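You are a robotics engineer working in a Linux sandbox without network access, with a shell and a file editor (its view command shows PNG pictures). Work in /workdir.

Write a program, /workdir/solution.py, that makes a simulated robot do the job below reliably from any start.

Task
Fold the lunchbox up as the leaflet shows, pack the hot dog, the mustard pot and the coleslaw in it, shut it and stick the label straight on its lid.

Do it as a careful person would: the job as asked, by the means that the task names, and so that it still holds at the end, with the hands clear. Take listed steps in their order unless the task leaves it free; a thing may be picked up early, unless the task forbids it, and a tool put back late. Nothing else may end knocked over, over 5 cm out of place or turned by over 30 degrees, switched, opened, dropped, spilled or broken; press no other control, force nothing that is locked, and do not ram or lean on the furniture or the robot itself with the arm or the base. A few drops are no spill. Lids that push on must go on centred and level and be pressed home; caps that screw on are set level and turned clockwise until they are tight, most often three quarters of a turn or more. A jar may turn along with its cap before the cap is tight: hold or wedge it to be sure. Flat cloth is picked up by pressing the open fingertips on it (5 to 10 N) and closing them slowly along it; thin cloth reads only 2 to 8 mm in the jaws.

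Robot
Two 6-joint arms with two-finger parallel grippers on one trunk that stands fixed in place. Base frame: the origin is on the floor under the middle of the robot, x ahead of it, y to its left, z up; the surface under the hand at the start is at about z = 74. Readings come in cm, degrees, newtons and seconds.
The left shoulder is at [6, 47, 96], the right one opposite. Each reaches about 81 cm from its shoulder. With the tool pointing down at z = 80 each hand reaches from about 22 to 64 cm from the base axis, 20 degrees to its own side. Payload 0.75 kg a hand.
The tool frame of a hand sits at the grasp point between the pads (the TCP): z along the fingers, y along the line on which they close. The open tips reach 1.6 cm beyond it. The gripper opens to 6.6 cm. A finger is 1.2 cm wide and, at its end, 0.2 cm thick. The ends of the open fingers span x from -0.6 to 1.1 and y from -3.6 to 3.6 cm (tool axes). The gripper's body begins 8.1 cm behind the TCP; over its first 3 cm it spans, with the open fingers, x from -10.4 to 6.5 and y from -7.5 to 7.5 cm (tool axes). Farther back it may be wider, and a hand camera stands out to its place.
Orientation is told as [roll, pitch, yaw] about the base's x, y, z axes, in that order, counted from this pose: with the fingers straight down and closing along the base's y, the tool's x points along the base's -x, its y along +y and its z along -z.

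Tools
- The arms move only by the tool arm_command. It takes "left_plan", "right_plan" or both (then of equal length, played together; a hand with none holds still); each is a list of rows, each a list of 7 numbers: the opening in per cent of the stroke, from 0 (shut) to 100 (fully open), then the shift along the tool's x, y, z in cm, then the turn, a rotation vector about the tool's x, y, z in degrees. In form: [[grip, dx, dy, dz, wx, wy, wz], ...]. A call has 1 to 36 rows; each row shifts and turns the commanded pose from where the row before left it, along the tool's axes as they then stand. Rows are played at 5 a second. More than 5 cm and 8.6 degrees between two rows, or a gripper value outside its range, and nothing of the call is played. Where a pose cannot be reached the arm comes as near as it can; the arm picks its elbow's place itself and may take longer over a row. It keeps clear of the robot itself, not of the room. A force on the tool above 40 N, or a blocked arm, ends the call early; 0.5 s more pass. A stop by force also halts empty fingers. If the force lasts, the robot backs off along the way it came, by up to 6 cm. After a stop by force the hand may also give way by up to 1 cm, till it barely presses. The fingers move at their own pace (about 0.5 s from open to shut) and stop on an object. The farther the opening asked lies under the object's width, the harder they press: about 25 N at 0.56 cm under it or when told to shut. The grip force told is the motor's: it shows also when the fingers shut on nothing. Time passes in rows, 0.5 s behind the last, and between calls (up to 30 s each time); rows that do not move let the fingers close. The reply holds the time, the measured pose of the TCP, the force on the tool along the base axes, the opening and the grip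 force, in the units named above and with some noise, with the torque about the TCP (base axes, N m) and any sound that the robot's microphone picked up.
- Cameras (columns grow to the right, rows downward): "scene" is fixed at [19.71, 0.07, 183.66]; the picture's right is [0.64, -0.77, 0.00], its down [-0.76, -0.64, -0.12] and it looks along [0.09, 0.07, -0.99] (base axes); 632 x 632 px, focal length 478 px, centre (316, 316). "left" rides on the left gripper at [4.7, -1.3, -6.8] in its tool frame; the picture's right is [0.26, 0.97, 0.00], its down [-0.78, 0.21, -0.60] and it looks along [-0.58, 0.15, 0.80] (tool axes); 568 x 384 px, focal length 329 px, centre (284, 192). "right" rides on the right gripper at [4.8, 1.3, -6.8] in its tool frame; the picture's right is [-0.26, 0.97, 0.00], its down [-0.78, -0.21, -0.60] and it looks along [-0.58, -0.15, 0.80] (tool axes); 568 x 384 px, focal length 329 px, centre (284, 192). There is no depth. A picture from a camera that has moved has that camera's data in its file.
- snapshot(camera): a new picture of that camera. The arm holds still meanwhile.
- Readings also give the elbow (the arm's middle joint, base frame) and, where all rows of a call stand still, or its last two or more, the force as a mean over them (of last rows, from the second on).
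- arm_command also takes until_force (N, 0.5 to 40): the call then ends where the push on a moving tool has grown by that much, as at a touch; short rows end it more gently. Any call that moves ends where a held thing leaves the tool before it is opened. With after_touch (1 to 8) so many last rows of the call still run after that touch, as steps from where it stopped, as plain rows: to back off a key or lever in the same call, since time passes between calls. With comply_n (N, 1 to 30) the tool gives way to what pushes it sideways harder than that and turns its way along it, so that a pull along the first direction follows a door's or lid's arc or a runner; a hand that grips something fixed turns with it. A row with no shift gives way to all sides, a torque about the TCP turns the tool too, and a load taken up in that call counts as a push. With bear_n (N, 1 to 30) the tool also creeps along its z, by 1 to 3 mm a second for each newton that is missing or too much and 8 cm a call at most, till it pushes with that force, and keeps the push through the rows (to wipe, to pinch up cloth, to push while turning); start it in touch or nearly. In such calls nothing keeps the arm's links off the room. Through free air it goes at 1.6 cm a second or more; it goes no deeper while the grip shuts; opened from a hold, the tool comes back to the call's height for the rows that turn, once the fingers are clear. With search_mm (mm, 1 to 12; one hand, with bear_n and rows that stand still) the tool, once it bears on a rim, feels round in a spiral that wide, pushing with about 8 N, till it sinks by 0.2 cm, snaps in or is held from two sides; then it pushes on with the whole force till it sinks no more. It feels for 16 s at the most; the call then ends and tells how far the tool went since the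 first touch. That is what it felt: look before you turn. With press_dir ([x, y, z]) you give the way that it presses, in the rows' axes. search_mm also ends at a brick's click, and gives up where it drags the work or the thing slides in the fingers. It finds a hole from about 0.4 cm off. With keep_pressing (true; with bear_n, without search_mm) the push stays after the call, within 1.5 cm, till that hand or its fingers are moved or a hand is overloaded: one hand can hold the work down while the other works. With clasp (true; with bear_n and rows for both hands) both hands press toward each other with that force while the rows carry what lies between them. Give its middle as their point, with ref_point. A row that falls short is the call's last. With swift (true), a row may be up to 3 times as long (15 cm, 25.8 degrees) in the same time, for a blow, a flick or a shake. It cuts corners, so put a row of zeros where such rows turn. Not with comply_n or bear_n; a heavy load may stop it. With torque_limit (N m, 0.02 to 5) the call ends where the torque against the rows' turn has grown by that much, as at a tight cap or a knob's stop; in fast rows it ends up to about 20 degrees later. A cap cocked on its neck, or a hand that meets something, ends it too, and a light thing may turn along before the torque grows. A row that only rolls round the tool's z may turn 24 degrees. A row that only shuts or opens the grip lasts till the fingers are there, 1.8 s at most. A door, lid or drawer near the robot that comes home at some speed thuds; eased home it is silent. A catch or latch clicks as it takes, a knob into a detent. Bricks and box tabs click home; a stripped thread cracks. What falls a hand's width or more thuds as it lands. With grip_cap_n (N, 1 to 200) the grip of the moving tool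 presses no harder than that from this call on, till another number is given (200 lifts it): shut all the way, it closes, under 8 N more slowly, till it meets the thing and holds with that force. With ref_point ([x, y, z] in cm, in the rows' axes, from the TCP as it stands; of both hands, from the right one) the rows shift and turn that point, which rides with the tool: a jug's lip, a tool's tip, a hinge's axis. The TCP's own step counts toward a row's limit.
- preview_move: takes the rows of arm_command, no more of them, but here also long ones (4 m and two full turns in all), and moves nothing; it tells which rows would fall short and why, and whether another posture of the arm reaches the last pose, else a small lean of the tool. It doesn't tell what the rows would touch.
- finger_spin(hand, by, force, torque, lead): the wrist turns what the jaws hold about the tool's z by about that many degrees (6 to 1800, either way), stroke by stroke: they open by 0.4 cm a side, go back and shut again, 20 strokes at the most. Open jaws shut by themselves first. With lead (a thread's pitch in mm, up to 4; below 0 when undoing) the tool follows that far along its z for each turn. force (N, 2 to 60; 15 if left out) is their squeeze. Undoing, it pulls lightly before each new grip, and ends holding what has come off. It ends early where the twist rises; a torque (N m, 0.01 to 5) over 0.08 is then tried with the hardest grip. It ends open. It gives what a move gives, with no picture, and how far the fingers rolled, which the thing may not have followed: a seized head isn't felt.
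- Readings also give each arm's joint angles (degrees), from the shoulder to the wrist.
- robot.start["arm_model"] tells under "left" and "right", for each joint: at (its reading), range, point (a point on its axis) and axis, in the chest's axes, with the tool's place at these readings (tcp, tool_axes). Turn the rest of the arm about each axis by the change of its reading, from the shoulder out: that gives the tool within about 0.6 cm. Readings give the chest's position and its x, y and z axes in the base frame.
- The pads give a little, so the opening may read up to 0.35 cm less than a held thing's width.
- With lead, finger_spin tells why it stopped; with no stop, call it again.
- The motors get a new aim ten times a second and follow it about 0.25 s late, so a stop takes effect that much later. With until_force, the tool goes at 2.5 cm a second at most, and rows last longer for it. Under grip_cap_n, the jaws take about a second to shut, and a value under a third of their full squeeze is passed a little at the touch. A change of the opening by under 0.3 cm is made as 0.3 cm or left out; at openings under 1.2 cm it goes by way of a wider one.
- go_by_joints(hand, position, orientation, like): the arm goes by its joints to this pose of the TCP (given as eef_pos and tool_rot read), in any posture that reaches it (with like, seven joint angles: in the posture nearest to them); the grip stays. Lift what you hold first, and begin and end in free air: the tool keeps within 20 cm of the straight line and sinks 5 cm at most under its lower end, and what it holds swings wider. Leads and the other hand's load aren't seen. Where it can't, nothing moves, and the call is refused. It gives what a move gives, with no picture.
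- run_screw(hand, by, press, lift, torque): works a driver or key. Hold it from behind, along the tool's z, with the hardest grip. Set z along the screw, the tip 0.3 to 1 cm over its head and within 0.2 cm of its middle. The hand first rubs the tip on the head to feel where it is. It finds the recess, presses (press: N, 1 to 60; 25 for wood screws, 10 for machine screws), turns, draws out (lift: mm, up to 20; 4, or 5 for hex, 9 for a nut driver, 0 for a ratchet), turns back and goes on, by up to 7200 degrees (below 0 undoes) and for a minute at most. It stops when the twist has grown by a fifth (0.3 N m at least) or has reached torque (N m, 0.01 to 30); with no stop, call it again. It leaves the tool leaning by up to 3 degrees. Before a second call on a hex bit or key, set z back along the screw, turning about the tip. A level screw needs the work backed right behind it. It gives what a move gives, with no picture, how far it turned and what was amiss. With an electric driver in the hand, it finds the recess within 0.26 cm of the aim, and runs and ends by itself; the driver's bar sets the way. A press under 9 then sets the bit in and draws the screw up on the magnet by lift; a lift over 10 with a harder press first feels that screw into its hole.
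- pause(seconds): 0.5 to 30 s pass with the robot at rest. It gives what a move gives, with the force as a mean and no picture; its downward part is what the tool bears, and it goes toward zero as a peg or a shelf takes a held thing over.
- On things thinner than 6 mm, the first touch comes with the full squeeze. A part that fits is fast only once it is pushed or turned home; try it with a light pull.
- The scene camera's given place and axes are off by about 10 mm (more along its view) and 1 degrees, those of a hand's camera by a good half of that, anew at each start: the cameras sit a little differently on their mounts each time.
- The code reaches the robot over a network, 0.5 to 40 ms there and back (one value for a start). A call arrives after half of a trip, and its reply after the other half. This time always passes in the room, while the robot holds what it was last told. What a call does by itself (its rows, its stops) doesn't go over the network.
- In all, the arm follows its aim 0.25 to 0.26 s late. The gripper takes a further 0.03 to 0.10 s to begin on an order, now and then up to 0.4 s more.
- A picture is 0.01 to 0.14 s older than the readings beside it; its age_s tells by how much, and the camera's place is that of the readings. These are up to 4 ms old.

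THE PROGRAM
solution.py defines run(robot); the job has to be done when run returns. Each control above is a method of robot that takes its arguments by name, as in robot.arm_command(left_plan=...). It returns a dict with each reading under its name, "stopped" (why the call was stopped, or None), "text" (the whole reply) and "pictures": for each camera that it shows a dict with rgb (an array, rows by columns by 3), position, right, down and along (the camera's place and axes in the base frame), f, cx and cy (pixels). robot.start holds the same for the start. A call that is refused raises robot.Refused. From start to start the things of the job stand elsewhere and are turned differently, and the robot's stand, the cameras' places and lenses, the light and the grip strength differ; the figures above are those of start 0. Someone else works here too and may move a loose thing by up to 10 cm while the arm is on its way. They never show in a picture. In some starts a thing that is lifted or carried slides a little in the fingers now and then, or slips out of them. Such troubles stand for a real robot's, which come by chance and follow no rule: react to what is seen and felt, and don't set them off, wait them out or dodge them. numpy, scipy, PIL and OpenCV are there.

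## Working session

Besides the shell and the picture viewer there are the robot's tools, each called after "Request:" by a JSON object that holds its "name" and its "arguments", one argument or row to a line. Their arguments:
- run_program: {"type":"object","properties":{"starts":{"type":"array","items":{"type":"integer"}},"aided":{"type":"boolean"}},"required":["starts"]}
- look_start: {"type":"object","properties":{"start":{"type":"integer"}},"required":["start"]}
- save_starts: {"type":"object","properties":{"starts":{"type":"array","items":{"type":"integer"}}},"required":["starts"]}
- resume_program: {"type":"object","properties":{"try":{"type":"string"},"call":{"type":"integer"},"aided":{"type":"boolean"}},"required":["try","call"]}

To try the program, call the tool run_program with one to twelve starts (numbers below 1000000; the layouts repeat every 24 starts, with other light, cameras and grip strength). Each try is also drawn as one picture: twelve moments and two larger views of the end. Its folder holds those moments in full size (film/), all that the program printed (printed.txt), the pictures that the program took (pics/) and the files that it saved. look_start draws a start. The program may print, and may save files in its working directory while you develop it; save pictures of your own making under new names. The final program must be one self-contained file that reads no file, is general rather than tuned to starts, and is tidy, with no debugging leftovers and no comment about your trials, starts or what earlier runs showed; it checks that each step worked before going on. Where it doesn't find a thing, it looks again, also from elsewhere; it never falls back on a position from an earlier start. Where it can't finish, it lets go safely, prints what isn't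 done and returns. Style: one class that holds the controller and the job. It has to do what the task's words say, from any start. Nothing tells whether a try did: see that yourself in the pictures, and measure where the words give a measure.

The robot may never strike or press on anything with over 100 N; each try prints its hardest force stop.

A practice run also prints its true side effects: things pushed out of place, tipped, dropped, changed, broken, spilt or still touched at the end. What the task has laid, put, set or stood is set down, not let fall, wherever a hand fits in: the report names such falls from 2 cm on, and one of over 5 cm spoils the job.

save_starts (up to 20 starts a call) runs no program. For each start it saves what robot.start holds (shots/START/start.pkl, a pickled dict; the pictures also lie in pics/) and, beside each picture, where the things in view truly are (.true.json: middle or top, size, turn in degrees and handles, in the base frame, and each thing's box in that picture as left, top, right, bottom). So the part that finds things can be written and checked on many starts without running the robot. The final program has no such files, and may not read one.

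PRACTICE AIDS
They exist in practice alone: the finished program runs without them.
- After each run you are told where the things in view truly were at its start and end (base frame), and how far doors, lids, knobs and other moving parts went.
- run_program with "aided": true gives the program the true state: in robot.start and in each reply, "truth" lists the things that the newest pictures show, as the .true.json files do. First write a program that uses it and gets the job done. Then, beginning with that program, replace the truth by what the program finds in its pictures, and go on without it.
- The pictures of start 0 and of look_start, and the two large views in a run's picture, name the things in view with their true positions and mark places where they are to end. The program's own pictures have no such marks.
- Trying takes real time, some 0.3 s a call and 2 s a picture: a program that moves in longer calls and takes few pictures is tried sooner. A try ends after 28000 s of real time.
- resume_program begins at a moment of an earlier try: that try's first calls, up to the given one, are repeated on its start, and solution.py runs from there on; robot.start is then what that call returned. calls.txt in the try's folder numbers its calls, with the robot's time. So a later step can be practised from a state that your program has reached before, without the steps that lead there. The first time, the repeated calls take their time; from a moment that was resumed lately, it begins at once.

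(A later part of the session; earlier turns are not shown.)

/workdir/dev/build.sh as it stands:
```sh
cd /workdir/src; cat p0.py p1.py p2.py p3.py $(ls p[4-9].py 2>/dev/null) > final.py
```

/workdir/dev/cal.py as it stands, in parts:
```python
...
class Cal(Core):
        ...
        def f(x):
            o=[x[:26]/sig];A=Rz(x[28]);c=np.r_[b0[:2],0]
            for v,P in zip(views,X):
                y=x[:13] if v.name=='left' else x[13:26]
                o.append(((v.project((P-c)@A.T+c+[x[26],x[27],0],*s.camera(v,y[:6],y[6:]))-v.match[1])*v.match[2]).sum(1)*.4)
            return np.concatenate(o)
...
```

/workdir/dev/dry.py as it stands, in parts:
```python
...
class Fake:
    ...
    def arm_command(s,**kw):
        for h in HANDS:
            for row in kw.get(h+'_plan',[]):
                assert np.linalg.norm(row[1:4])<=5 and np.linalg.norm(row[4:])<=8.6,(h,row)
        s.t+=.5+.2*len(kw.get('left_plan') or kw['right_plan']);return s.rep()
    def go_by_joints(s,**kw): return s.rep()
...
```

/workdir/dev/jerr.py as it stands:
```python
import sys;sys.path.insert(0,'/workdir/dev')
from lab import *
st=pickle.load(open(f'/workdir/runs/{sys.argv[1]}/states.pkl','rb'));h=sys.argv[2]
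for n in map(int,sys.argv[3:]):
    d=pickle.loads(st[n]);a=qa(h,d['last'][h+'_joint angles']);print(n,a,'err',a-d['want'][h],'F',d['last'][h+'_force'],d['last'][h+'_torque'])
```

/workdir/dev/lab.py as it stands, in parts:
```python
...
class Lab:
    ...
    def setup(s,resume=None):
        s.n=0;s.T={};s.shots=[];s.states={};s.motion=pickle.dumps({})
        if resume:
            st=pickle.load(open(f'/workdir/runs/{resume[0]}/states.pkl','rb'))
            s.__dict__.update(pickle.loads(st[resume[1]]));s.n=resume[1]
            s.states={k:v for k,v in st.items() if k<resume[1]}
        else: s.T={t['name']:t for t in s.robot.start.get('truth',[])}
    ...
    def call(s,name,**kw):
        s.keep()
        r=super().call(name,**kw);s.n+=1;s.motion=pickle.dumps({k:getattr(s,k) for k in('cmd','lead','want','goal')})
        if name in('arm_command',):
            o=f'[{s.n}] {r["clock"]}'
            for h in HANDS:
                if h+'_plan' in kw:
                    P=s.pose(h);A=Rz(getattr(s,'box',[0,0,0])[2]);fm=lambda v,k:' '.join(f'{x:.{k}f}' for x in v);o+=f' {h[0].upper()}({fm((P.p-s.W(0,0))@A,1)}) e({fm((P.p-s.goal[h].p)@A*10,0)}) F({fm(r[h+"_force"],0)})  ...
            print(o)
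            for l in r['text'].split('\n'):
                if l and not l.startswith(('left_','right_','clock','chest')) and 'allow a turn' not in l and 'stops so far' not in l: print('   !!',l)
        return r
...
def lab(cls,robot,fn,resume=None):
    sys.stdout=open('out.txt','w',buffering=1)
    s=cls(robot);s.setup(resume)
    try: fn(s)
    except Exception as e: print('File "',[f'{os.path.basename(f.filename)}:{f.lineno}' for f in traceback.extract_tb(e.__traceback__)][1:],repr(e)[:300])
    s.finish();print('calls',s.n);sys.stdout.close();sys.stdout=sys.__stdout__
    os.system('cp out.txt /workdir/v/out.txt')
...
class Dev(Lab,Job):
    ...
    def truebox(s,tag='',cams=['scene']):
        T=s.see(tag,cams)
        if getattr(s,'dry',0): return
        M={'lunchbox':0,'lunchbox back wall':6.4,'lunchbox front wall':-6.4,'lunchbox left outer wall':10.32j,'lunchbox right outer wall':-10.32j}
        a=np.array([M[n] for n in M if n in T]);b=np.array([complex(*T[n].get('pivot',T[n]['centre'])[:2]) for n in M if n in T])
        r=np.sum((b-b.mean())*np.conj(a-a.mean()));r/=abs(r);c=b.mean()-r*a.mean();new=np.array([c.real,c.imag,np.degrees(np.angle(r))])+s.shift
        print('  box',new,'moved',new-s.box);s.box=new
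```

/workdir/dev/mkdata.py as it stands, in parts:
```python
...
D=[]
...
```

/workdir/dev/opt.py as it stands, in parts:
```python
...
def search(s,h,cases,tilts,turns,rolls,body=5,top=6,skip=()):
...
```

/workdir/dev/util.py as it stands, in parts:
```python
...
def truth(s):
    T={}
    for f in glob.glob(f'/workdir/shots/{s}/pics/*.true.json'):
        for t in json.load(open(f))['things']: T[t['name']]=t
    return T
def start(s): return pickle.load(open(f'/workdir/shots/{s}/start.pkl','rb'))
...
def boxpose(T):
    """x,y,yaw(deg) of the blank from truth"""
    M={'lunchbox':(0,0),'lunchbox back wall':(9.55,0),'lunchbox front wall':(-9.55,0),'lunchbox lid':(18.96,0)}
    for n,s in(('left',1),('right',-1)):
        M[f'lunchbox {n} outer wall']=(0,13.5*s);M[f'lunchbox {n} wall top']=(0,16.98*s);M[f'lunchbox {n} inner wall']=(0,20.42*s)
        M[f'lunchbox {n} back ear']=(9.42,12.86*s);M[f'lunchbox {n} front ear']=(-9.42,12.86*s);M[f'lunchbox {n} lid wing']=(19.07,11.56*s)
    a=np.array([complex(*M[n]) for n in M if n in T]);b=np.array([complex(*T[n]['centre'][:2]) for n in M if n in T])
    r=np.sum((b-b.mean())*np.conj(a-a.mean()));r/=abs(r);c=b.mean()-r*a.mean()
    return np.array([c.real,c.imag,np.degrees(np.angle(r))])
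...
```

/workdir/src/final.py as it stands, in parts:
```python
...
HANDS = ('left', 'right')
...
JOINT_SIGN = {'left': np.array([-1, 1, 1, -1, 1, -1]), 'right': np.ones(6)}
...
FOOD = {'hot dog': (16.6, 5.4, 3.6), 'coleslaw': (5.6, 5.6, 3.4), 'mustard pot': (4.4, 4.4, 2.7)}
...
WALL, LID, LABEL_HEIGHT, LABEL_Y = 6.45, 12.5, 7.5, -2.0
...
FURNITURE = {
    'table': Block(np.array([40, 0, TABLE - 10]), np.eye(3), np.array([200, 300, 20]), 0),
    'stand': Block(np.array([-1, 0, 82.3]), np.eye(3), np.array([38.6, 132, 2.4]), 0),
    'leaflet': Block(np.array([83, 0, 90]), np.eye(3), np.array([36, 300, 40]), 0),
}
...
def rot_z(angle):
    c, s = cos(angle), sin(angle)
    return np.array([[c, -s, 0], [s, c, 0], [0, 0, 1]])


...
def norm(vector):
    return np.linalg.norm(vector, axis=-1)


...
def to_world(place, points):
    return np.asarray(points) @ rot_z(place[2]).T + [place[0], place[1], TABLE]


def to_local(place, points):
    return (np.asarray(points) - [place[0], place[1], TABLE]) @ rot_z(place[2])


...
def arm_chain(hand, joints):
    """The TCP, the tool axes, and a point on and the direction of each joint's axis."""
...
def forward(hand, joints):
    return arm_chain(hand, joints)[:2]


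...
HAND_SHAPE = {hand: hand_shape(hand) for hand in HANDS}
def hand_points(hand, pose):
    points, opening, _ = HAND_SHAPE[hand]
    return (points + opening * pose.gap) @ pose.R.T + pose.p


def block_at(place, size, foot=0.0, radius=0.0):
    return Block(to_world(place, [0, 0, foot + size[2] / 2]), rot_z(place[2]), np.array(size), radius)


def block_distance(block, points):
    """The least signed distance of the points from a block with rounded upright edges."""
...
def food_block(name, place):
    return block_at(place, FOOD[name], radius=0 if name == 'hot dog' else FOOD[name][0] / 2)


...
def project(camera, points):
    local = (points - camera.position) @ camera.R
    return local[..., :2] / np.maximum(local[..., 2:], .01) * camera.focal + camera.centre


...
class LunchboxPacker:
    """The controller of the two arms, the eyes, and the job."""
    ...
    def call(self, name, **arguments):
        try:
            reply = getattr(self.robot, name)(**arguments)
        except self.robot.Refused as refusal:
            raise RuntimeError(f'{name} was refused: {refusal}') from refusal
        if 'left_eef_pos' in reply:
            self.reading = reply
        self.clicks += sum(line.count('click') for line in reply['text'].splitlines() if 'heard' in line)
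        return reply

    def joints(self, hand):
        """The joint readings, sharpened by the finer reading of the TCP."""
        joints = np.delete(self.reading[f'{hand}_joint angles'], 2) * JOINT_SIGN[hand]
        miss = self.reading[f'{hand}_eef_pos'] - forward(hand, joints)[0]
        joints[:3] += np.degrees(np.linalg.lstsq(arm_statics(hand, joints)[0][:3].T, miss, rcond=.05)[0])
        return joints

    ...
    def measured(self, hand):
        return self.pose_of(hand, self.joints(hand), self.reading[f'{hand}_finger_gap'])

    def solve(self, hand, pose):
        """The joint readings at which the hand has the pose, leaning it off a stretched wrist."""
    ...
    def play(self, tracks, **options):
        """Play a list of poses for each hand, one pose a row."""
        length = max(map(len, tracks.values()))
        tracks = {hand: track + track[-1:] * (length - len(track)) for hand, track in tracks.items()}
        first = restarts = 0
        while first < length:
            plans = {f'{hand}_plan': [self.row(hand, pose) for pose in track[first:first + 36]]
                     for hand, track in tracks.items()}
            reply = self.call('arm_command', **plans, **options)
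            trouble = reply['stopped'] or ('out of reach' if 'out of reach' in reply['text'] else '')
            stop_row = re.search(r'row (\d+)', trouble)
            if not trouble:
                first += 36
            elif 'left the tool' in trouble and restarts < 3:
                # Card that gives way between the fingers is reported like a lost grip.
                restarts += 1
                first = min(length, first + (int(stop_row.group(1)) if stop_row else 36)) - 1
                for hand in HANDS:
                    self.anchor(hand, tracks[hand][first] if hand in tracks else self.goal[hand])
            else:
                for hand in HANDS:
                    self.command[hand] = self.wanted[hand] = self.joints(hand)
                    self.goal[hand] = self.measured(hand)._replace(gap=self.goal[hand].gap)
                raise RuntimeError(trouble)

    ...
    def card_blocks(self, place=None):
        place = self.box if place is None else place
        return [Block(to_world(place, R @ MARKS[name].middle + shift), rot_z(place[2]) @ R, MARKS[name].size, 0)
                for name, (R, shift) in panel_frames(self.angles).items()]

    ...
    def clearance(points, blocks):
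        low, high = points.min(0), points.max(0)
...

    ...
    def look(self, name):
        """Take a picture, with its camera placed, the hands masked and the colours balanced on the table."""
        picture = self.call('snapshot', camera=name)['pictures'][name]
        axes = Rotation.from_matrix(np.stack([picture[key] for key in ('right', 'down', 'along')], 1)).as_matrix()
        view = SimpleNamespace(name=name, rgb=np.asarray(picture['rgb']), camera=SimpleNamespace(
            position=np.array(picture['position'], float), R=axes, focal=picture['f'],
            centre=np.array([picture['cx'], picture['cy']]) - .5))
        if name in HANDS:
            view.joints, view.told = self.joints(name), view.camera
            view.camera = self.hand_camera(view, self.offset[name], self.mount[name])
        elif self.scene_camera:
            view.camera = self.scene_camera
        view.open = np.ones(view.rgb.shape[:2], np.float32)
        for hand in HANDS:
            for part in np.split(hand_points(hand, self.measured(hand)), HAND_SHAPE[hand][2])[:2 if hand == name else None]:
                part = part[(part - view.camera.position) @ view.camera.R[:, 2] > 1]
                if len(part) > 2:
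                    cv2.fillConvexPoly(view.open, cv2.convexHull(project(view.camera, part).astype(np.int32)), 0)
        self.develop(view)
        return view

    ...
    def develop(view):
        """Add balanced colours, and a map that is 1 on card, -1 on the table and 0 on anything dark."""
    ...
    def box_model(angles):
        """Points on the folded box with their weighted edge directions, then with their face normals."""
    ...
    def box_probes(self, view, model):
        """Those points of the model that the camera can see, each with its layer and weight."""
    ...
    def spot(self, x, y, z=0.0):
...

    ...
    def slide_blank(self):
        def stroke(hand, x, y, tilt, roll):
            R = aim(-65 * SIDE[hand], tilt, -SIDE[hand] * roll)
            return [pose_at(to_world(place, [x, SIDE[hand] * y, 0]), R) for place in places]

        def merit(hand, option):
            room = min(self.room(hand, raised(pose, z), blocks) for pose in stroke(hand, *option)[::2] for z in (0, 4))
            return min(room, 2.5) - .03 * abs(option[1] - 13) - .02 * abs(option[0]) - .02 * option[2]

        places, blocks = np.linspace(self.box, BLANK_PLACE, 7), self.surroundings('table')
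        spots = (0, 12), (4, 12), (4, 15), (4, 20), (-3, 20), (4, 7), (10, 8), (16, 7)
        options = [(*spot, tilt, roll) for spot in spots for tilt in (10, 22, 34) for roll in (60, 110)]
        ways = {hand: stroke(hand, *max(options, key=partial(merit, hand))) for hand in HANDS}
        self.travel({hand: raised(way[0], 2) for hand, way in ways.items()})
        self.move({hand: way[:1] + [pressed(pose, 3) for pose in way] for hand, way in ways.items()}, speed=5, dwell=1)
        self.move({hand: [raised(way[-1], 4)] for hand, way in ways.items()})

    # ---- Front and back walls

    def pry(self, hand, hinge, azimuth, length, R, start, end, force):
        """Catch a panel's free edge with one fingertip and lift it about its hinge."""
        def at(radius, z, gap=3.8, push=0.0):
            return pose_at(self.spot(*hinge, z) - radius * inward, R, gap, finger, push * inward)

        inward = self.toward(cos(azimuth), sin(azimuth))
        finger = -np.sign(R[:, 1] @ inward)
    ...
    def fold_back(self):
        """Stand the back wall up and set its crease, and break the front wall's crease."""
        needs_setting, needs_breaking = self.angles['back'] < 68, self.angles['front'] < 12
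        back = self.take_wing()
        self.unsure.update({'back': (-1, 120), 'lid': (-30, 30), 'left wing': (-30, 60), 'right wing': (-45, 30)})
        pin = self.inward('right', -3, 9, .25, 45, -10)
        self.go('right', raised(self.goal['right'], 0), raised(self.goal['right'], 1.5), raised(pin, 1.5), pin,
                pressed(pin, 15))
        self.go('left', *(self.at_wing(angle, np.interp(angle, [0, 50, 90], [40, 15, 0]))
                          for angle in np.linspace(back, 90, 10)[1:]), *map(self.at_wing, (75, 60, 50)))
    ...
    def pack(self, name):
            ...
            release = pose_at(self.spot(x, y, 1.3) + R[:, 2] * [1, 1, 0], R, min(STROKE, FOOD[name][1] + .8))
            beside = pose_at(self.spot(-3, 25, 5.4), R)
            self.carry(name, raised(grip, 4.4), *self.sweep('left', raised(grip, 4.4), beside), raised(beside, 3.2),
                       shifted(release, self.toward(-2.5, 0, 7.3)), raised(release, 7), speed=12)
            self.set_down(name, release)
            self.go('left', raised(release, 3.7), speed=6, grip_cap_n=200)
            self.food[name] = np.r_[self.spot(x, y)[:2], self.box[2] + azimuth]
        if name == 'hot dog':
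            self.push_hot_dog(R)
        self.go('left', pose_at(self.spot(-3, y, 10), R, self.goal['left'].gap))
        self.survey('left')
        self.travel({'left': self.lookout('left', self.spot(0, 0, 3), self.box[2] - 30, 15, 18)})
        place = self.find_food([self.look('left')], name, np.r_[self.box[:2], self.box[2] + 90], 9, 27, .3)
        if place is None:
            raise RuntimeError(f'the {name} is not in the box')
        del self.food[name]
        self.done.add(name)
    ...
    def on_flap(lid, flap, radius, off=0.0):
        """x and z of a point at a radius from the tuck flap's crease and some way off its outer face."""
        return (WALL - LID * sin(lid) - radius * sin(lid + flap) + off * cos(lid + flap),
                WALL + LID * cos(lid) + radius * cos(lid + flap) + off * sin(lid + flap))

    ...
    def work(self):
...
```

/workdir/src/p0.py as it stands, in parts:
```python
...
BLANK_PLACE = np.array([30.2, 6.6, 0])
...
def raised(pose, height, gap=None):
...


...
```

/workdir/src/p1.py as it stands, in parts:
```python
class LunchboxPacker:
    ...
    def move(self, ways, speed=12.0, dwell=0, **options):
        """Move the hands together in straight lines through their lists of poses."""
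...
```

```bash
cd /workdir; cat dev/geo.py dev/tv.py dev/mkdata.py
```

```text
from core import *
from scipy.spatial import ConvexHull
import itertools
def cub(x,y,z): return np.array(list(itertools.product(x,y,z)),float)
def hand_parts(h,gap):
    """convex parts in tool frame (TCP origin)"""
    o={}
    f=np.vstack([cub((-.1,.9),(0,.2),(1.6,)),cub((-1.9,2.4),(.3,2.7),(-4.3,)),cub((-2.8,2.6),(0,4.0),(-7.3,)),cub((-2.8,2.0),(0,4.2),(-8.5,))])
    for k in(1,-1): o['f%+d'%k]=(f+[0,gap/2,0])*[1,k,1]
    o['rail']=cub((-3.2,2.6),(-7.5,7.5),(-8.3,-11.5))
    o['motor']=cub((-3.2,3.2),(-4,4),(-11.5,-15.5))
    o['wrist']=cub((-2.5,2.5),(-2.5,2.5),(-15.5,-22))
    o['d405']=cub((-2.1,2.1),(-2.1,2.1),(-1.5,1.3))@Ry(25).T+[-8.0,0,-11.0]
    o['neck']=cub((-6.5,-3),(-1.3,1.3),(-11.5,-13.5))
    o['cam']=cub((4.2,6.5),(-1.1-1.4*SIDE[h],1.1-1.4*SIDE[h]),(-6.5,-9.5))
    return o
def hand_world(h,P):
    t=P.p-P.R@TIP
    return {k:v@P.R.T+t for k,v in hand_parts(h,max(P.gap,0)).items()}
def edges(V):
    H=ConvexHull(V);E={}
    for s,e in zip(H.simplices,H.equations):
        for a,b in itertools.combinations(sorted(s),2): E.setdefault((a,b),[]).append(e[:3])
    return [k for k,v in E.items() if v[0]@v[1]<.999]

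from scipy.optimize import nnls
def hull_dist(A,B):
    D=(A[:,None]-B[None]).reshape(-1,3)
    w,_=nnls(np.vstack([D.T,np.full(len(D),100.)]),[0,0,0,100.],maxiter=2000);return np.linalg.norm(w@D)
def mir(P): return [(x,-y) for x,y in P][::-1]
def sym(P): return P+mir(P)
PANELS={'base':(None,None,None,sym([(6.4,10.32),(-6.4,10.32)])),
 'F':('base',(-6.4,0),(0,1),sym([(-6.4,10),(-12.7,10)])),
 'B':('base',(6.4,0),(0,-1),sym([(12.7,10),(6.4,10)])),
 'Lid':('B',(12.7,0),(0,-1),sym([(25.2,9.2),(12.7,9.2)])),
 'T':('Lid',(25.2,0),(0,-1),sym([(30.9,6.5),(30.25,8.05),(28.7,8.7),(25.2,8.7)]))}
for k,sg in(('l',1),('r',-1)):
    m=(lambda P:P) if sg>0 else mir
    PANELS[k+'FE']=('F',(0,10*sg),(sg,0),m([(-6.7,10),(-6.9,15.9),(-11,15.9),(-12.3,13.4),(-12.5,10)]))
    PANELS[k+'BE']=('B',(0,10*sg),(sg,0),m([(12.5,10),(12.3,13.4),(11,15.9),(6.9,15.9),(6.7,10)]))
    PANELS[k+'O']=('base',(0,10.32*sg),(sg,0),m([(6.5,10.32),(6.5,16.62),(-6.5,16.62),(-6.5,10.32)]))
    PANELS[k+'T']=(k+'O',(0,16.62*sg),(sg,0),m([(6.2,16.62),(6.2,17.32),(-6.2,17.32),(-6.2,16.62)]))
    PANELS[k+'I']=(k+'T',(0,17.32*sg),(sg,0),m([(6.15,17.32),(5.85,23.4),(-5.85,23.4),(-6.15,17.32)]))
    PANELS[k+'W']=('Lid',(0,9.2*sg),(sg,0),m([(24.5,9.2),(22.7,14.55),(18.6,14.55),(16.27,13.35),(13.96,11.34),(13,9.2)]))
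def frames(box,ang):
    A=Rz(box[2]);Q=Ry(-ang.get('base',0));pv=np.array([-6.4,0,0])
    F={'base':(A@Q,np.array([box[0],box[1],TABLE+.15])+A@(pv-Q@pv))}
    for n,(par,pv,ax,_) in PANELS.items():
        if par:
            R,t=F[par];Q=Rot.from_rotvec(np.r_[ax,0]*ang.get(n,0.),degrees=True).as_matrix();pv=np.r_[pv,0]
            F[n]=(R@Q,t+R@(pv-Q@pv))
    return F
def box_world(box,ang):
    return {n:np.array([[x,y,z] for z in(-.13,.13) for x,y in PANELS[n][3]])@R.T+t for n,(R,t) in frames(box,ang).items()}
def room(T):
    o={'plate':cub((-20,18),(-66,66),(81,83.5)),'leaflet':np.vstack([cub((63,75),(-16,28),(74,)),cub((74,75),(-16,28),(100,))])}
    for n in('hot dog','mustard pot','coleslaw','label'):
        if n in T:
            t=T[n];o[n]=cub(*[(-a/2-.01,a/2+.01) for a in t['size']])@Rz(t['yaw']).T+t['centre']
    t=T['label'];o['feeder']=cub((-6,6),(-3.3,8.5),(-7.5,0))@Rz(t['yaw']).T+t['centre']
    return o
def nearest(A,B,lim=3):
    o=[]
    for a,U in A.items():
        for b,V in B.items():
            if np.all(U.min(0)-V.max(0)<lim) and np.all(V.min(0)-U.max(0)<lim):
                d=hull_dist(U,V)
                if d<lim:o.append((round(float(d),1),a,b))
    return sorted(o)
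def render(groups,az,el,c,size=44,n=440):
    import cv2
    V=Rz(az)@Ry(el);f=V[:,0];r=-V[:,1];d=-V[:,2];im=np.full((n,n,3),235,np.uint8);Z=np.full((n,n),1e9);yy,xx=np.mgrid[:n,:n]
    for G,col in groups:
        for name,P in G.items():
            Q=(P-c)@np.c_[r,d,f];Q[:,:2]=Q[:,:2]*n/size+n/2;H=ConvexHull(P)
            for sx,e in zip(H.simplices,H.equations):
                if e[:3]@f>-1e-3: continue
                m=cv2.fillConvexPoly(np.zeros((n,n),np.uint8),np.round(Q[sx,:2]).astype(np.int32),1)>0
                k=np.linalg.lstsq(np.c_[Q[sx,:2],np.ones(3)],Q[sx,2],rcond=None)[0];z=np.clip(k[0]*xx+k[1]*yy+k[2],Q[sx,2].min(),Q[sx,2].max());m&=z<Z
                Z[m]=z[m];im[m]=np.array(col)*(.65+.35*e[:3]@unit([-.5,.3,.8]))
    im[(abs(np.gradient(np.minimum(Z,99))[0])>.6)|(abs(np.gradient(np.minimum(Z,99))[1])>.6)]=40
    return im
import sys,time;sys.path[:0]=['/workdir/src','/workdir/dev']
from util import save,grid,pickle
from final import *
NM={'F':'front','B':'back','Lid':'lid','T':'flap'}
for k,h in(('l','left'),('r','right')): NM.update({k+'FE':h+' front ear',k+'BE':h+' back ear',k+'O':h+' outer',k+'T':h+' top',k+'I':h+' inner',k+'W':h+' wing'})
def overlay(s,v):
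    im=v.rgb.copy();P,l,w=s.box_probes(v,s.box_model(s.angles))
    for u in project(v.camera,to_world(s.box,P[(l<8)&(w>.05)])):
        if abs(u).max()<2000: cv2.circle(im,tuple(np.rint(u).astype(int).tolist()),1,(0,255,0),-1)
    if v.name=='scene':
        u=project(v.camera,s.spot(3,0,4));im=cv2.resize(cv2.getRectSubPix(im,(284,192),tuple(map(float,u))),(568,384))
    else: im=im[::-1,::-1]
    return np.ascontiguousarray(im)
if __name__=='__main__':
    D=pickle.load(open('/workdir/dev/data5.pkl','rb'));G={}
    for d in D: G.setdefault((d['run'],d['group']),[]).append(d)
    rng=np.random.default_rng(0);ims=[]
    for k,g in G.items():
        if len(g)<3 or k[0]==65 and k[1]>71 or k==(66,95): continue
        s=LunchboxPacker.__new__(LunchboxPacker);views=[]
        for d in g[-3:]:
            v=SimpleNamespace(name=d['name'],rgb=d['rgb'],camera=SimpleNamespace(position=d['t'],R=d['R'],focal=d['f'],centre=d['c']));s.develop(v);views.append(v)
        A={NM[a]:b for a,b in d['ang'].items()};A['floor']=0
        H=['lid','flap','left wing','right wing'] if A['right inner']>80 else ['front','back','lid','left wing','right wing','left outer']+[n for n in A if 'ear' in n]
        s.angles={n:A[n]+(rng.normal()*8 if n in H else 0) for n in A};s.box=d['box']+rng.uniform(-1,1,3)*[2,2,8];t=time.time()
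        q=s.fit_box(views,{n:(A[n]-45,A[n]+45) for n in H})
        print(k,'%.1fs q%.2f'%(time.time()-t,q),s.box-d['box'],{n:round(s.angles[n]-A[n]) for n in H if abs(s.angles[n]-A[n])>4})
        if k in((67,167),(75,391)): ims+=[overlay(s,v) for v in views]
    save('a',grid(ims,3))
import sys;sys.path.insert(0,'/workdir/dev')
from lab import *
D=[]
for r in sorted(glob.glob('/workdir/runs/0[678]?_start5')):
    k=int(os.path.basename(r)[:3])
    if k<65: continue
    st=pickle.load(open(r+'/states.pkl','rb'))
    pics=sorted(glob.glob(r+'/pics/*.png'));calls=[int(l.split()[0]) for l in open(r+'/calls.txt') if l.strip().endswith('snapshot')]
    out=[]
    for f,n in zip(pics[::-1],calls[::-1]):
        if n not in st: break
        d=pickle.loads(st[n]);name=f[:-4].split('_')[-1];p=loadpic(f);v=View(p,name)
        if name in HANDS:
            s=Cal.__new__(Cal);s.__dict__.update(d);v.a=s.joints(name);pp,R=fk(name,v.a);v.mt=R.T@(v.t0-pp);v.mR=R.T@v.R0
            if np.linalg.norm(v.mt-CAMPOS[name])>1: break
            s.place(v)
        else: v.t,v.R=d['scene']
        m=n
        while m+1 in calls: m+=1
        T=pickle.loads(st[m])['T']
        ang={a:T.get('lunchbox '+b,{'now':0.})['now'] for b,a in AB.items()};b=T['lunchbox']
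        out.append(dict(run=k,n=n,group=m,name=name,rgb=p['rgb'],t=v.t,R=v.R,f=v.f,c=v.c,ang=ang,box=np.r_[b['centre'][:2],b['yaw']+90]+d['shift'],tilt=b['tilt']))
    D+=out[::-1]
pickle.dump(D,open('/workdir/dev/data5.pkl','wb'));print(len(D))
G={}
for d in D: G.setdefault((d['run'],d['group']),[]).append(d)
ims=[]
for k,g in G.items():
    if len(g)>=3:
        print(k,[d['name'] for d in g],g[0]['box'],{a:round(b) for a,b in g[0]['ang'].items() if abs(b)>2})
```

```bash
cd /workdir; mkdir -p dev/old; cd dev; mv t[1-9].py job_old.py jerr.py opt.py mkdata.py old/; cat > h.py <<'EOF'
"""dev harness around the final program"""
import sys,os,time,traceback,copy
sys.path[:0]=['/workdir/dev']
from util import pickle,json,glob,grid,Image
import importlib.util
_sp=importlib.util.spec_from_file_location('final',os.environ.get('FINAL','/workdir/src/final.py'));final=importlib.util.module_from_spec(_sp);sys.modules['final']=final;_sp.loader.exec_module(final)
from final import *
TN={'front':'front wall','back':'back wall','lid':'lid','flap':'tuck flap'};SH={'front':'F','back':'B','lid':'Lid','flap':'T','floor':'fl'}
for h in HANDS:
    for a,b,c in(('front ear','front ear','FE'),('back ear','back ear','BE'),('outer','outer wall','O'),('top','wall top','T'),('inner','inner wall','I'),('wing','lid wing','W')):
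        TN[f'{h} {a}']=f'{h} {b}';SH[f'{h} {a}']=h[0]+c
fm=lambda v,k=1:' '.join(f'{x:.{k}f}' for x in np.ravel(v))
def truebox(T):
    M={'lunchbox':0,'lunchbox back wall':6.4,'lunchbox front wall':-6.4,'lunchbox left outer wall':10.32j,'lunchbox right outer wall':-10.32j}
    N=[n for n in M if n in T]
    if len(N)<2: return np.r_[T['lunchbox']['centre'][:2],T['lunchbox']['yaw']+90] if 'lunchbox' in T else None
    a=np.array([M[n] for n in N]);b=np.array([complex(*T[n].get('pivot',T[n]['centre'])[:2]) for n in N])
    r=np.sum((b-b.mean())*np.conj(a-a.mean()));r/=abs(r);c=b.mean()-r*a.mean();return np.array([c.real,c.imag,np.degrees(np.angle(r))])
def trueang(T): return {k:T['lunchbox '+v]['now'] for k,v in TN.items() if 'lunchbox '+v in T}
def trueplace(T,n):
    if n not in T: return None
    t=T[n];return np.r_[t['centre'][:2],(t['yaw']+90+180)%360-180 if n=='label' else (t['yaw']+90)%180-90 if n=='hot dog' else 0]
def overlay(s,v,small=False):
    im=v.rgb.copy();P,l,w=s.box_probes(v,s.box_model(s.angles))
    for u in project(v.camera,to_world(s.box,P[(l<8)&(w>.05)])):
        if abs(u).max()<2000: cv2.circle(im,tuple(np.rint(u).astype(int).tolist()),1 if v.name!='scene' else 0,(0,255,0),-1)
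    return show(s,v,im)
def show(s,v,im):
    if v.name=='scene':
        u=project(v.camera,s.spot(3,0,4));im=cv2.resize(cv2.getRectSubPix(im,(284,192),tuple(map(float,u))),(568,384))
    else: im=im[::-1,::-1]
    return np.ascontiguousarray(im)
def packview(v): return dict(name=v.name,png=cv2.imencode('.png',v.rgb)[1],open=cv2.imencode('.png',v.open.astype(np.uint8))[1],camera=v.camera,T=v.T,n=v.n,joints=getattr(v,'joints',None),told=getattr(v,'told',None),hands=v.hands)
def loadview(d):
    v=SimpleNamespace(**{**d,'rgb':cv2.imdecode(d['png'],-1),'open':cv2.imdecode(d['open'],-1).astype(np.float32)});LunchboxPacker.develop(v);return v
class Stop(BaseException): pass
class Dev(LunchboxPacker):
    use=()      # which finders are replaced by the truth
    until=None  # stop before this step
    def setup(s,resume=None):
        s.D=SimpleNamespace(n=0,views={},fits=[],states={},what='',t0=time.time(),count=0);s.shift=np.zeros(3)
        if resume:
            st=pickle.load(open(f'/workdir/runs/{resume[0]}/states.pkl','rb'))
            s.__dict__.update(pickle.loads(st[resume[1]]));s.D.n=resume[1];s.D.states={k:v for k,v in st.items() if k<resume[1]}
    def keep(s):
        s.D.states[s.D.n]=pickle.dumps({k:({a:b for a,b in v.items() if a!='pictures'} if k=='reading' else v) for k,v in s.__dict__.items() if k not in('robot','D')})
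    def call(s,name,**kw):
        r=super().call(name,**kw);s.D.n+=1
        if name=='arm_command':
            o=f'  [{s.D.n}] {r["clock"]} '+'>'.join(f'{f.name}:{f.lineno}' for f in traceback.extract_stack() if f.filename.endswith('final.py') and f.name not in('work','attempt','move','play','go'))
            for h in HANDS:
                if h+'_plan' in kw and s.box is not None:
                    P=s.measured(h);o+=f' {h[0].upper()}({fm(to_local(s.box,P.p))}) e({fm((P.p-s.goal[h].p)@rot_z(s.box[2])*10,0)}) F({fm(r[h+"_force"],0)}) g{P.gap:.2f}'
            print(o)
        if name!='snapshot':
            for l in r['text'].split('\n'):
                if l and not l.startswith(('left_','right_','clock','chest')) and 'allow a turn' not in l and 'stops so far' not in l: print('   !!',l[:200])
        return r
    def look(s,name):
        v=super().look(name);v.T={t['name']:t for t in s.reading.get('truth',[])};v.n=s.D.n;v.hands={h:s.measured(h) for h in HANDS};s.D.views[v.n]=packview(v);return v
    @staticmethod
    def merged(views):
        T={}
        for v in views: T.update(v.T)
        return T
    def calibrate(s):
        super().calibrate();T=s.merged(SimpleNamespace(T=v['T']) for v in s.D.views.values())
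        if T: s.shift=s.box-truebox(T);print('* calibrated',fm(s.box),'err',fm(s.shift,2),'scene',s.scene_camera is not None)
    def fit_box(s,views,hinges,*a,**k):
        rec=dict(kind='box',what=s.D.what,views=[v.n for v in views],box=np.array(s.box),angles=dict(s.angles),hinges=dict(hinges),a=a,k=k,shift=s.shift,done=set(s.done));s.D.fits.append(rec)
        q=super().fit_box(views,hinges,*a,**k);T=s.merged(views);tb=truebox(T) if T else None
        if tb is None: print(f'* fit[{s.D.n}] q{q:.2f} ({fm(s.box)})',' '.join(f'{SH[n]}={s.angles[n]:.0f}' for n in hinges));return q
        A=trueang(T)
        print(f'* fit[{s.D.n}] q{q:.2f} true({fm(tb+s.shift)}) err({fm(s.box-tb-s.shift)})',' '.join(f'{SH[n]}{"=" if n in hinges else "~"}{A[n]:.0f}'+(f'({s.angles[n]-A[n]:+.0f})' if abs(s.angles[n]-A[n])>3.5 else '') for n in A if n in hinges or abs(s.angles[n]-A[n])>6))
        if 'box' in s.use: s.box=tb+s.shift;s.angles={**s.angles,**A};return .5
        return q
    def found(s,kind,name,views,place,a,k):
        s.D.fits.append(dict(kind=kind,what=s.D.what,views=[v.n for v in views],box=np.array(s.box),angles=dict(s.angles),a=a,k=k,shift=s.shift))
        t=trueplace(s.merged(views),name)
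        if t is not None: t=t+s.shift*[1,1,0]
        print(f'* {name}[{s.D.n}]',None if place is None else f'({fm(place)})','' if t is None else f'true({fm(t)})' if place is None else f'err({fm(np.r_[(place-t)[:2],(place-t+90)[2]%180-90])})');return t
    def find_food(s,views,*a,**k):
        p=super().find_food(views,*a,**k);t=s.found('food',a[0],views,p,a,k)
        if 'food' in s.use: return t if t is not None and abs(t-a[1])[:2].max()<a[2]+1 else None
        return p
    def find_label(s,views,*a,**k):
        p=super().find_label(views,*a,**k);t=s.found('label','label',views,p,a,k);return t if 'label' in s.use else p
    def attempt(s,what,step):
        s.keep();s.D.what=what;print(f'## [{s.D.n}] {s.reading["clock"]:.0f}s {what}')
        if s.until and s.until(what): raise Stop
        super().attempt(what,step)
    def finish(s):
        s.keep();pickle.dump(s.D.states,open('states.pkl','wb'));pickle.dump((s.D.views,s.D.fits),open('views.pkl','wb'))
def lab(cls,robot,resume=None,fn=None):
    sys.stdout=open('out.txt','w',buffering=1)
    s=cls(robot);s.setup(resume)
    try: fn(s) if fn else s.work()
    except Stop: pass
    except Exception as e: print('## CRASH',[f'{os.path.basename(f.filename)}:{f.lineno}' for f in traceback.extract_tb(e.__traceback__)][1:],repr(e)[:300])
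    s.finish();print(f'## end [{s.D.n}] {s.reading["clock"]:.0f}s real {time.time()-s.D.t0:.0f}s');sys.stdout.close();sys.stdout=sys.__stdout__
    return s
EOF
cat > dry2.py <<'EOF'
"""kinematic dry run: python3 dry2.py START..."""
from h import *
from util import start,truth,boxpose
class Fake:
    class Refused(Exception): pass
    def __init__(s,n): s.start=start(n);s.T=truth(n);s.job=None;s.t=0
    def rep(s):
        j=s.job;r=dict(s.start);r['text']='';r['clock']=round(s.t,1)
        for h in HANDS:
            a=j.wanted[h];r[h+'_eef_pos']=forward(h,a)[0];r[h+'_joint angles']=np.insert(a*JOINT_SIGN[h],2,0);r[h+'_finger_gap']=max(j.goal[h].gap,j.width if h=='left' and j.carried else .25)
        return r
    def arm_command(s,**kw):
        for h in HANDS:
            for row in kw.get(h+'_plan',[]): assert np.linalg.norm(row[1:4])<=5 and np.linalg.norm(row[4:])<=8.6,(h,row)
        s.t+=.5+.2*len(kw.get('left_plan') or kw['right_plan']);return s.rep()
    def go_by_joints(s,**kw): s.t+=2;return s.rep()
    def pause(s,seconds): s.t+=seconds;return s.rep()
PARTS=['f','f','rail','motor','d405','neck','cam']
class Dry(Dev):
    width=0
    def look(s,name): return SimpleNamespace(name=name,T={},n=0)
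    def spot_blank(s,*a): return boxpose(s.robot.T),900
    def trace_blank(s,v,*a): return v.name!='scene'
    def fit_arms(s,v): pass
    def calibrate(s): LunchboxPacker.calibrate(s)
    def fit_box(s,views,hinges,*a,**k):
        if list(hinges)==['left wing']: s.angles['left wing']=25
        return .5
    def find_food(s,views,name,*a,**k): return s.food.get(name,trueplace(s.robot.T,name))
    def find_label(s,*a,**k): return trueplace(s.robot.T,'label')
    def pick(s,name,*a): s.width=FOOD[name][1]-.4;return super().pick(name,*a)
    def roll_side(s,h): super().roll_side(h);s.clicks=2
    def play(s,tracks,**kw):
        n=max(map(len,tracks.values()));T=s.robot.T
        B={**FURNITURE,**{k:food_block(k,s.food.get(k,trueplace(T,k))) for k in FOOD if k not in s.done}};L=trueplace(T,'label')
        B['feeder']=block_at((*to_world(L,[2.66,0,0])[:2],L[2]),(11.8,12,LABEL_HEIGHT));B['label']=block_at(L,(11.4,7.6,.1),LABEL_HEIGHT)
        st=[f.name for f in traceback.extract_stack() if f.filename.endswith('final.py') and f.name not in('work','attempt','move','play','go')];where='>'.join(st[-3:]);card=s.card_blocks()
        def note(k,d,lim):
            if d<lim: s.worst[(where,*k)]=min(round(d,1),s.worst.get((where,*k),9))
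        for i in list(range(0,n,2))+[n-1]:
            P={h:tracks[h][min(i,len(tracks[h])-1)] if h in tracks else s.goal[h] for h in HANDS};H={h:hand_points(h,P[h]) for h in HANDS}
            for h in tracks:
                j=s.solve(h,P[h]);note((h[0],'elbow'),j[2],30);note((h[0],'roll'),172-max(abs(j[3]),abs(j[5])),8)
                cut=HAND_SHAPE[h][2][1];pts=arm_chain(h,j)[2];arm=np.linspace(pts[2],pts[3],12)
                for b,K in B.items():
                    if not(b in FOOD and (s.carried or norm(K.centre[:2]-P[h].p[:2])<2.5)) and b!='table' and 'label' not in where and 'push_hot' not in where: note((h[0],'f',b),block_distance(K,H[h][:cut]),.8)
                    note((h[0],'body',b),block_distance(K,H[h][cut:]),1);note((h[0],'arm',b),block_distance(K,arm)-3.5,1)
                if st[-1]=='travel': note((h[0],'card'),s.clearance(H[h],card),.5) if 2<i<n-2 else 0
            note(('L-R',),cKDTree(H['left']).query(H['right'],distance_upper_bound=3)[0].min(),1.5)
        super().play(tracks,**kw)
def one(n):
    os.makedirs(f'/tmp/dry/{n}',exist_ok=True);os.chdir(f'/tmp/dry/{n}');f=Fake(n)
    def fn(s): f.job=s;s.worst={};s.work()
    s=lab(Dry,f,None,fn);o=open('out.txt').read().split('\n')
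    return n,list(dict.fromkeys(l for l in o if l.startswith(('While','Not','## CRASH','## end')))),s.worst
if __name__=='__main__':
    from multiprocessing import Pool
    N=[int(a) for a in sys.argv[1:]] or range(24);W={}
    for n,l,w in Pool(2).imap(one,N):
        print(n,' | '.join(x[:150] for x in l),flush=True)
        for k,v in w.items(): W.setdefault(k,[]).append((v,n))
    for k,v in W.items(): print('/'.join(k),f'x{len(v)}',' '.join(f'{n}:{d}' for d,n in sorted(v)[:5]))
EOF
sh build.sh; export OMP_NUM_THREADS=1 OPENBLAS_NUM_THREADS=1; time python3 dry2.py 5; grep -v '^  \[' /tmp/dry/5/out.txt
```

```text
5 Not done: make room, raise the back wall, raise the front wall, fold the right ears, fold the left ears, lock the left side, lock the right side, pack | ## end [75] 165s real 4s
## [0] 0s find the blank
## [16] 44s make room
## [42] 89s make room
## [50] 107s make room
## [58] 126s make room
## [66] 144s make room
## [74] 162s let go
Not done: make room, raise the back wall, raise the front wall, fold the right ears, fold the left ears, lock the left side, lock the right side, pack the hot dog, pack the coleslaw, pack the mustard pot, fold the right wing, fold the left wing, fold the tuck flap, shut the lid, stick the label on
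## end [75] 165s real 4s
real	0m4.960s
user	0m4.734s
sys	0m0.116s
```

```bash
cd /workdir; cat > dev/ed.py <<'EOF'
import glob,os
def rep(old,new,count=1):
    hits=[f for f in sorted(glob.glob('/workdir/src/p?.py')) if old in open(f).read()]
    n=sum(open(f).read().count(old) for f in hits)
    assert n==count,(n,old)
    for f in hits:
        t=open(f).read();open(f,'w').write(t.replace(old,new))
    os.system('sh /workdir/dev/build.sh')
def method(name,text):
    """replace a whole method (with its decorator) by text; empty text removes it"""
    import re
    for f in sorted(glob.glob('/workdir/src/p?.py')):
        t=open(f).read();m=re.search(r'^(    @staticmethod\n)?    def '+name+r'\(.*?\n(?=^    (def |@|# ----)|^\S|\Z)',t,re.S|re.M)
        if m:
            tail='\n'*(len(m.group(0))-len(m.group(0).rstrip('\n')))
            open(f,'w').write(t[:m.start()]+(text.strip('\n')+tail if text else '')+t[m.end():]);os.system('sh /workdir/dev/build.sh');return
    raise KeyError(name)
EOF
cd dev; python3 - <<'EOF'
from ed import *
rep("""        self.move({hand: [raised(way[-1], 4)] for hand, way in ways.items()})
""","""        self.box = BLANK_PLACE
        self.move({hand: [raised(way[-1], 4)] for hand, way in ways.items()})
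""")
EOF
export OMP_NUM_THREADS=1 OPENBLAS_NUM_THREADS=1; time python3 dry2.py
```

```text
0 ## end [286] 738s real 14s
1 ## end [286] 737s real 14s
2 Not done: make room, raise the back wall, raise the front wall, fold the right ears, fold the left ears, lock the left side, lock the right side, pack | ## end [55] 122s real 4s
3 Not done: make room, raise the back wall, raise the front wall, fold the right ears, fold the left ears, lock the left side, lock the right side, pack | ## end [55] 129s real 4s
4 ## end [274] 702s real 11s
5 ## end [276] 703s real 12s
6 ## end [286] 741s real 12s
7 Not done: make room, raise the back wall, raise the front wall, fold the right ears, fold the left ears, lock the left side, lock the right side, pack | ## end [46] 108s real 3s
8 ## end [286] 730s real 12s
9 While trying to fold the left ears: the right arm cannot reach that far | Not done: fold the left ears, lock the left side, lock the right side, pack the hot dog, pack the coleslaw, pack the mustard pot, fold the right wing, | ## end [100] 292s real 4s
10 Not done: make room, raise the back wall, raise the front wall, fold the right ears, fold the left ears, lock the left side, lock the right side, pack | ## end [37] 95s real 2s
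11 ## end [285] 724s real 12s
12 While trying to stick the label on: the right arm would be at the end of a joint | Not done: stick the label on | ## end [312] 826s real 25s
13 Not done: make room, raise the back wall, raise the front wall, fold the right ears, fold the left ears, lock the left side, lock the right side, pack | ## end [56] 138s real 6s
14 While trying to fold the left ears: the right arm cannot reach that far | Not done: fold the left ears, lock the left side, lock the right side, pack the hot dog, pack the coleslaw, pack the mustard pot, fold the right wing, | ## end [109] 309s real 5s
15 While trying to fold the left ears: the right arm would be at the end of a joint | Not done: fold the left ears, lock the left side, lock the right side, pack the hot dog, pack the coleslaw, pack the mustard pot, fold the right wing, | ## end [124] 351s real 6s
16 ## end [285] 724s real 11s
17 While trying to stick the label on: the right arm would be at the end of a joint | Not done: stick the label on | ## end [305] 818s real 26s
18 ## end [285] 732s real 12s
19 While trying to stick the label on: the right arm would be at the end of a joint | Not done: stick the label on | ## end [314] 836s real 24s
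20 While trying to fold the left ears: the right arm cannot reach that far | Not done: fold the left ears, lock the left side, lock the right side, pack the hot dog, pack the coleslaw, pack the mustard pot, fold the right wing, | ## end [110] 312s real 6s
21 ## end [285] 736s real 10s
22 Not done: make room, raise the back wall, raise the front wall, fold the right ears, fold the left ears, lock the left side, lock the right side, pack | ## end [55] 128s real 3s
23 Not done: make room, raise the back wall, raise the front wall, fold the right ears, fold the left ears, lock the left side, lock the right side, pack | ## end [55] 121s real 3s
fold_back/l/body/leaflet x17 0:-0.2 1:-0.2 4:-0.2 5:-0.2 6:-0.2
fold_back>set_back_crease/l/body/leaflet x17 0:0.2 1:0.2 4:0.2 5:0.2 6:0.2
fold_back>set_back_crease/r/body/feeder x14 9:-3.3 20:-3.3 15:-2.2 14:-1.8 0:-1.7
fold_back>set_back_crease/l/body/table x17 0:0.6 1:0.6 4:0.6 5:0.6 6:0.6
fold_front/l/roll x17 0:4.8 1:4.8 4:4.8 5:4.8 6:4.8
fold_ears>hold_box>travel/L-R x14 0:0.6 1:0.6 4:0.6 5:0.6 6:0.6
fold_ears>hold_box/L-R x13 0:0.6 1:0.6 4:0.6 5:0.6 6:0.6
fold_side>straighten_back>travel/l/body/leaflet x13 0:0.6 1:0.6 4:0.6 5:0.6 6:0.6
fold_side>straighten_back/l/body/leaflet x13 0:0.6 1:0.6 4:0.6 5:0.6 6:0.6
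fold_side>hold_box>travel/L-R x13 0:0.6 1:0.6 4:0.6 5:0.6 6:0.6
fold_side>hold_box/L-R x13 0:0.6 1:0.6 4:0.6 5:0.6 6:0.6
pack>carry/L-R x13 0:0.1 1:0.1 4:0.1 5:0.1 6:0.1
pack>set_down>carry/L-R x13 0:0.3 1:0.3 4:0.3 5:0.3 6:0.3
pack>set_down/L-R x13 0:0.7 1:0.7 4:0.7 5:0.7 6:0.7
pack/L-R x13 0:0.2 1:0.2 4:0.2 5:0.2 6:0.2
pack>survey>travel/L-R x13 0:0.4 1:0.4 4:0.4 5:0.4 6:0.4
pack>survey>travel/l/card x13 0:0.2 1:0.2 4:0.2 5:0.2 6:0.2
shut_lid>travel/r/card x13 0:0.5 1:0.5 4:0.5 5:0.5 6:0.5
stick_label/L-R x10 0:0.2 1:0.2 4:0.2 5:0.2 6:0.2
lay_out>put_aside>carry/l/roll x1 6:4.6
put_aside>set_down>carry/l/roll x1 6:2.5
lay_out>put_aside>set_down/l/roll x1 6:2.5
lay_out>put_aside/l/roll x1 6:3.6
pack>pick>travel/l/roll x1 6:6.9
pack>pick/l/roll x1 6:3.7
pack>pick>carry/l/roll x1 6:4.4
pack>carry/l/roll x1 6:5.2
fold_back>set_back_crease/r/body/label x7 8:0.0 9:0.0 11:0.0 14:0.0 15:0.0
fold_side>roll_side>travel/r/body/feeder x4 11:0.6 16:0.6 21:0.8 8:1.0
pack>pick>travel/l/body/leaflet x4 8:0.1 17:0.1 19:0.1 21:0.1
pack>pick/l/body/leaflet x4 8:0.1 17:0.1 19:0.1 21:0.1
pack>pick>carry/l/body/leaflet x4 8:0.1 17:0.1 19:0.1 21:0.1
pack>carry/l/body/leaflet x4 8:0.1 17:0.1 19:0.1 21:0.1
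calibrate>travel/l/roll x1 9:2.2
fold_back>set_back_crease/r/f/feeder x3 9:-1.4 20:-1.4 14:-0.9
fold_back>grip/r/f/feeder x2 9:0.4 20:0.4
lay_out>put_aside>pick/l/f/stand x1 11:0.5
stick_label>take_label>travel/r/roll x1 12:7.0
let_go>grip/r/f/label x3 12:0.0 17:0.0 19:0.0
let_go>travel/r/f/label x3 12:0.6 17:0.6 19:0.7
fold_back>set_back_crease/r/f/label x1 14:0.5
fold_front>pin>travel/r/body/feeder x2 20:0.4 14:0.7
fold_front>pin/r/body/feeder x2 20:0.4 14:0.7
fold_front/r/body/feeder x2 20:0.4 14:0.7
fold_ears>hold_box>travel/r/elbow x1 15:9
let_go>travel/L-R x1 15:0.7
real	2m2.486s
user	3m59.639s
sys	0m0.458s
```

```bash
cd /workdir; cat > solution.py <<'EOF'
import sys; sys.path.insert(0,'/workdir/dev')
from h import *
class X(Dev):
    use=('box','food','label')
    def until(s,what): return s.tries[what]>=2
def run(robot): lab(X,robot)
EOF
```

```text
(no output)
```

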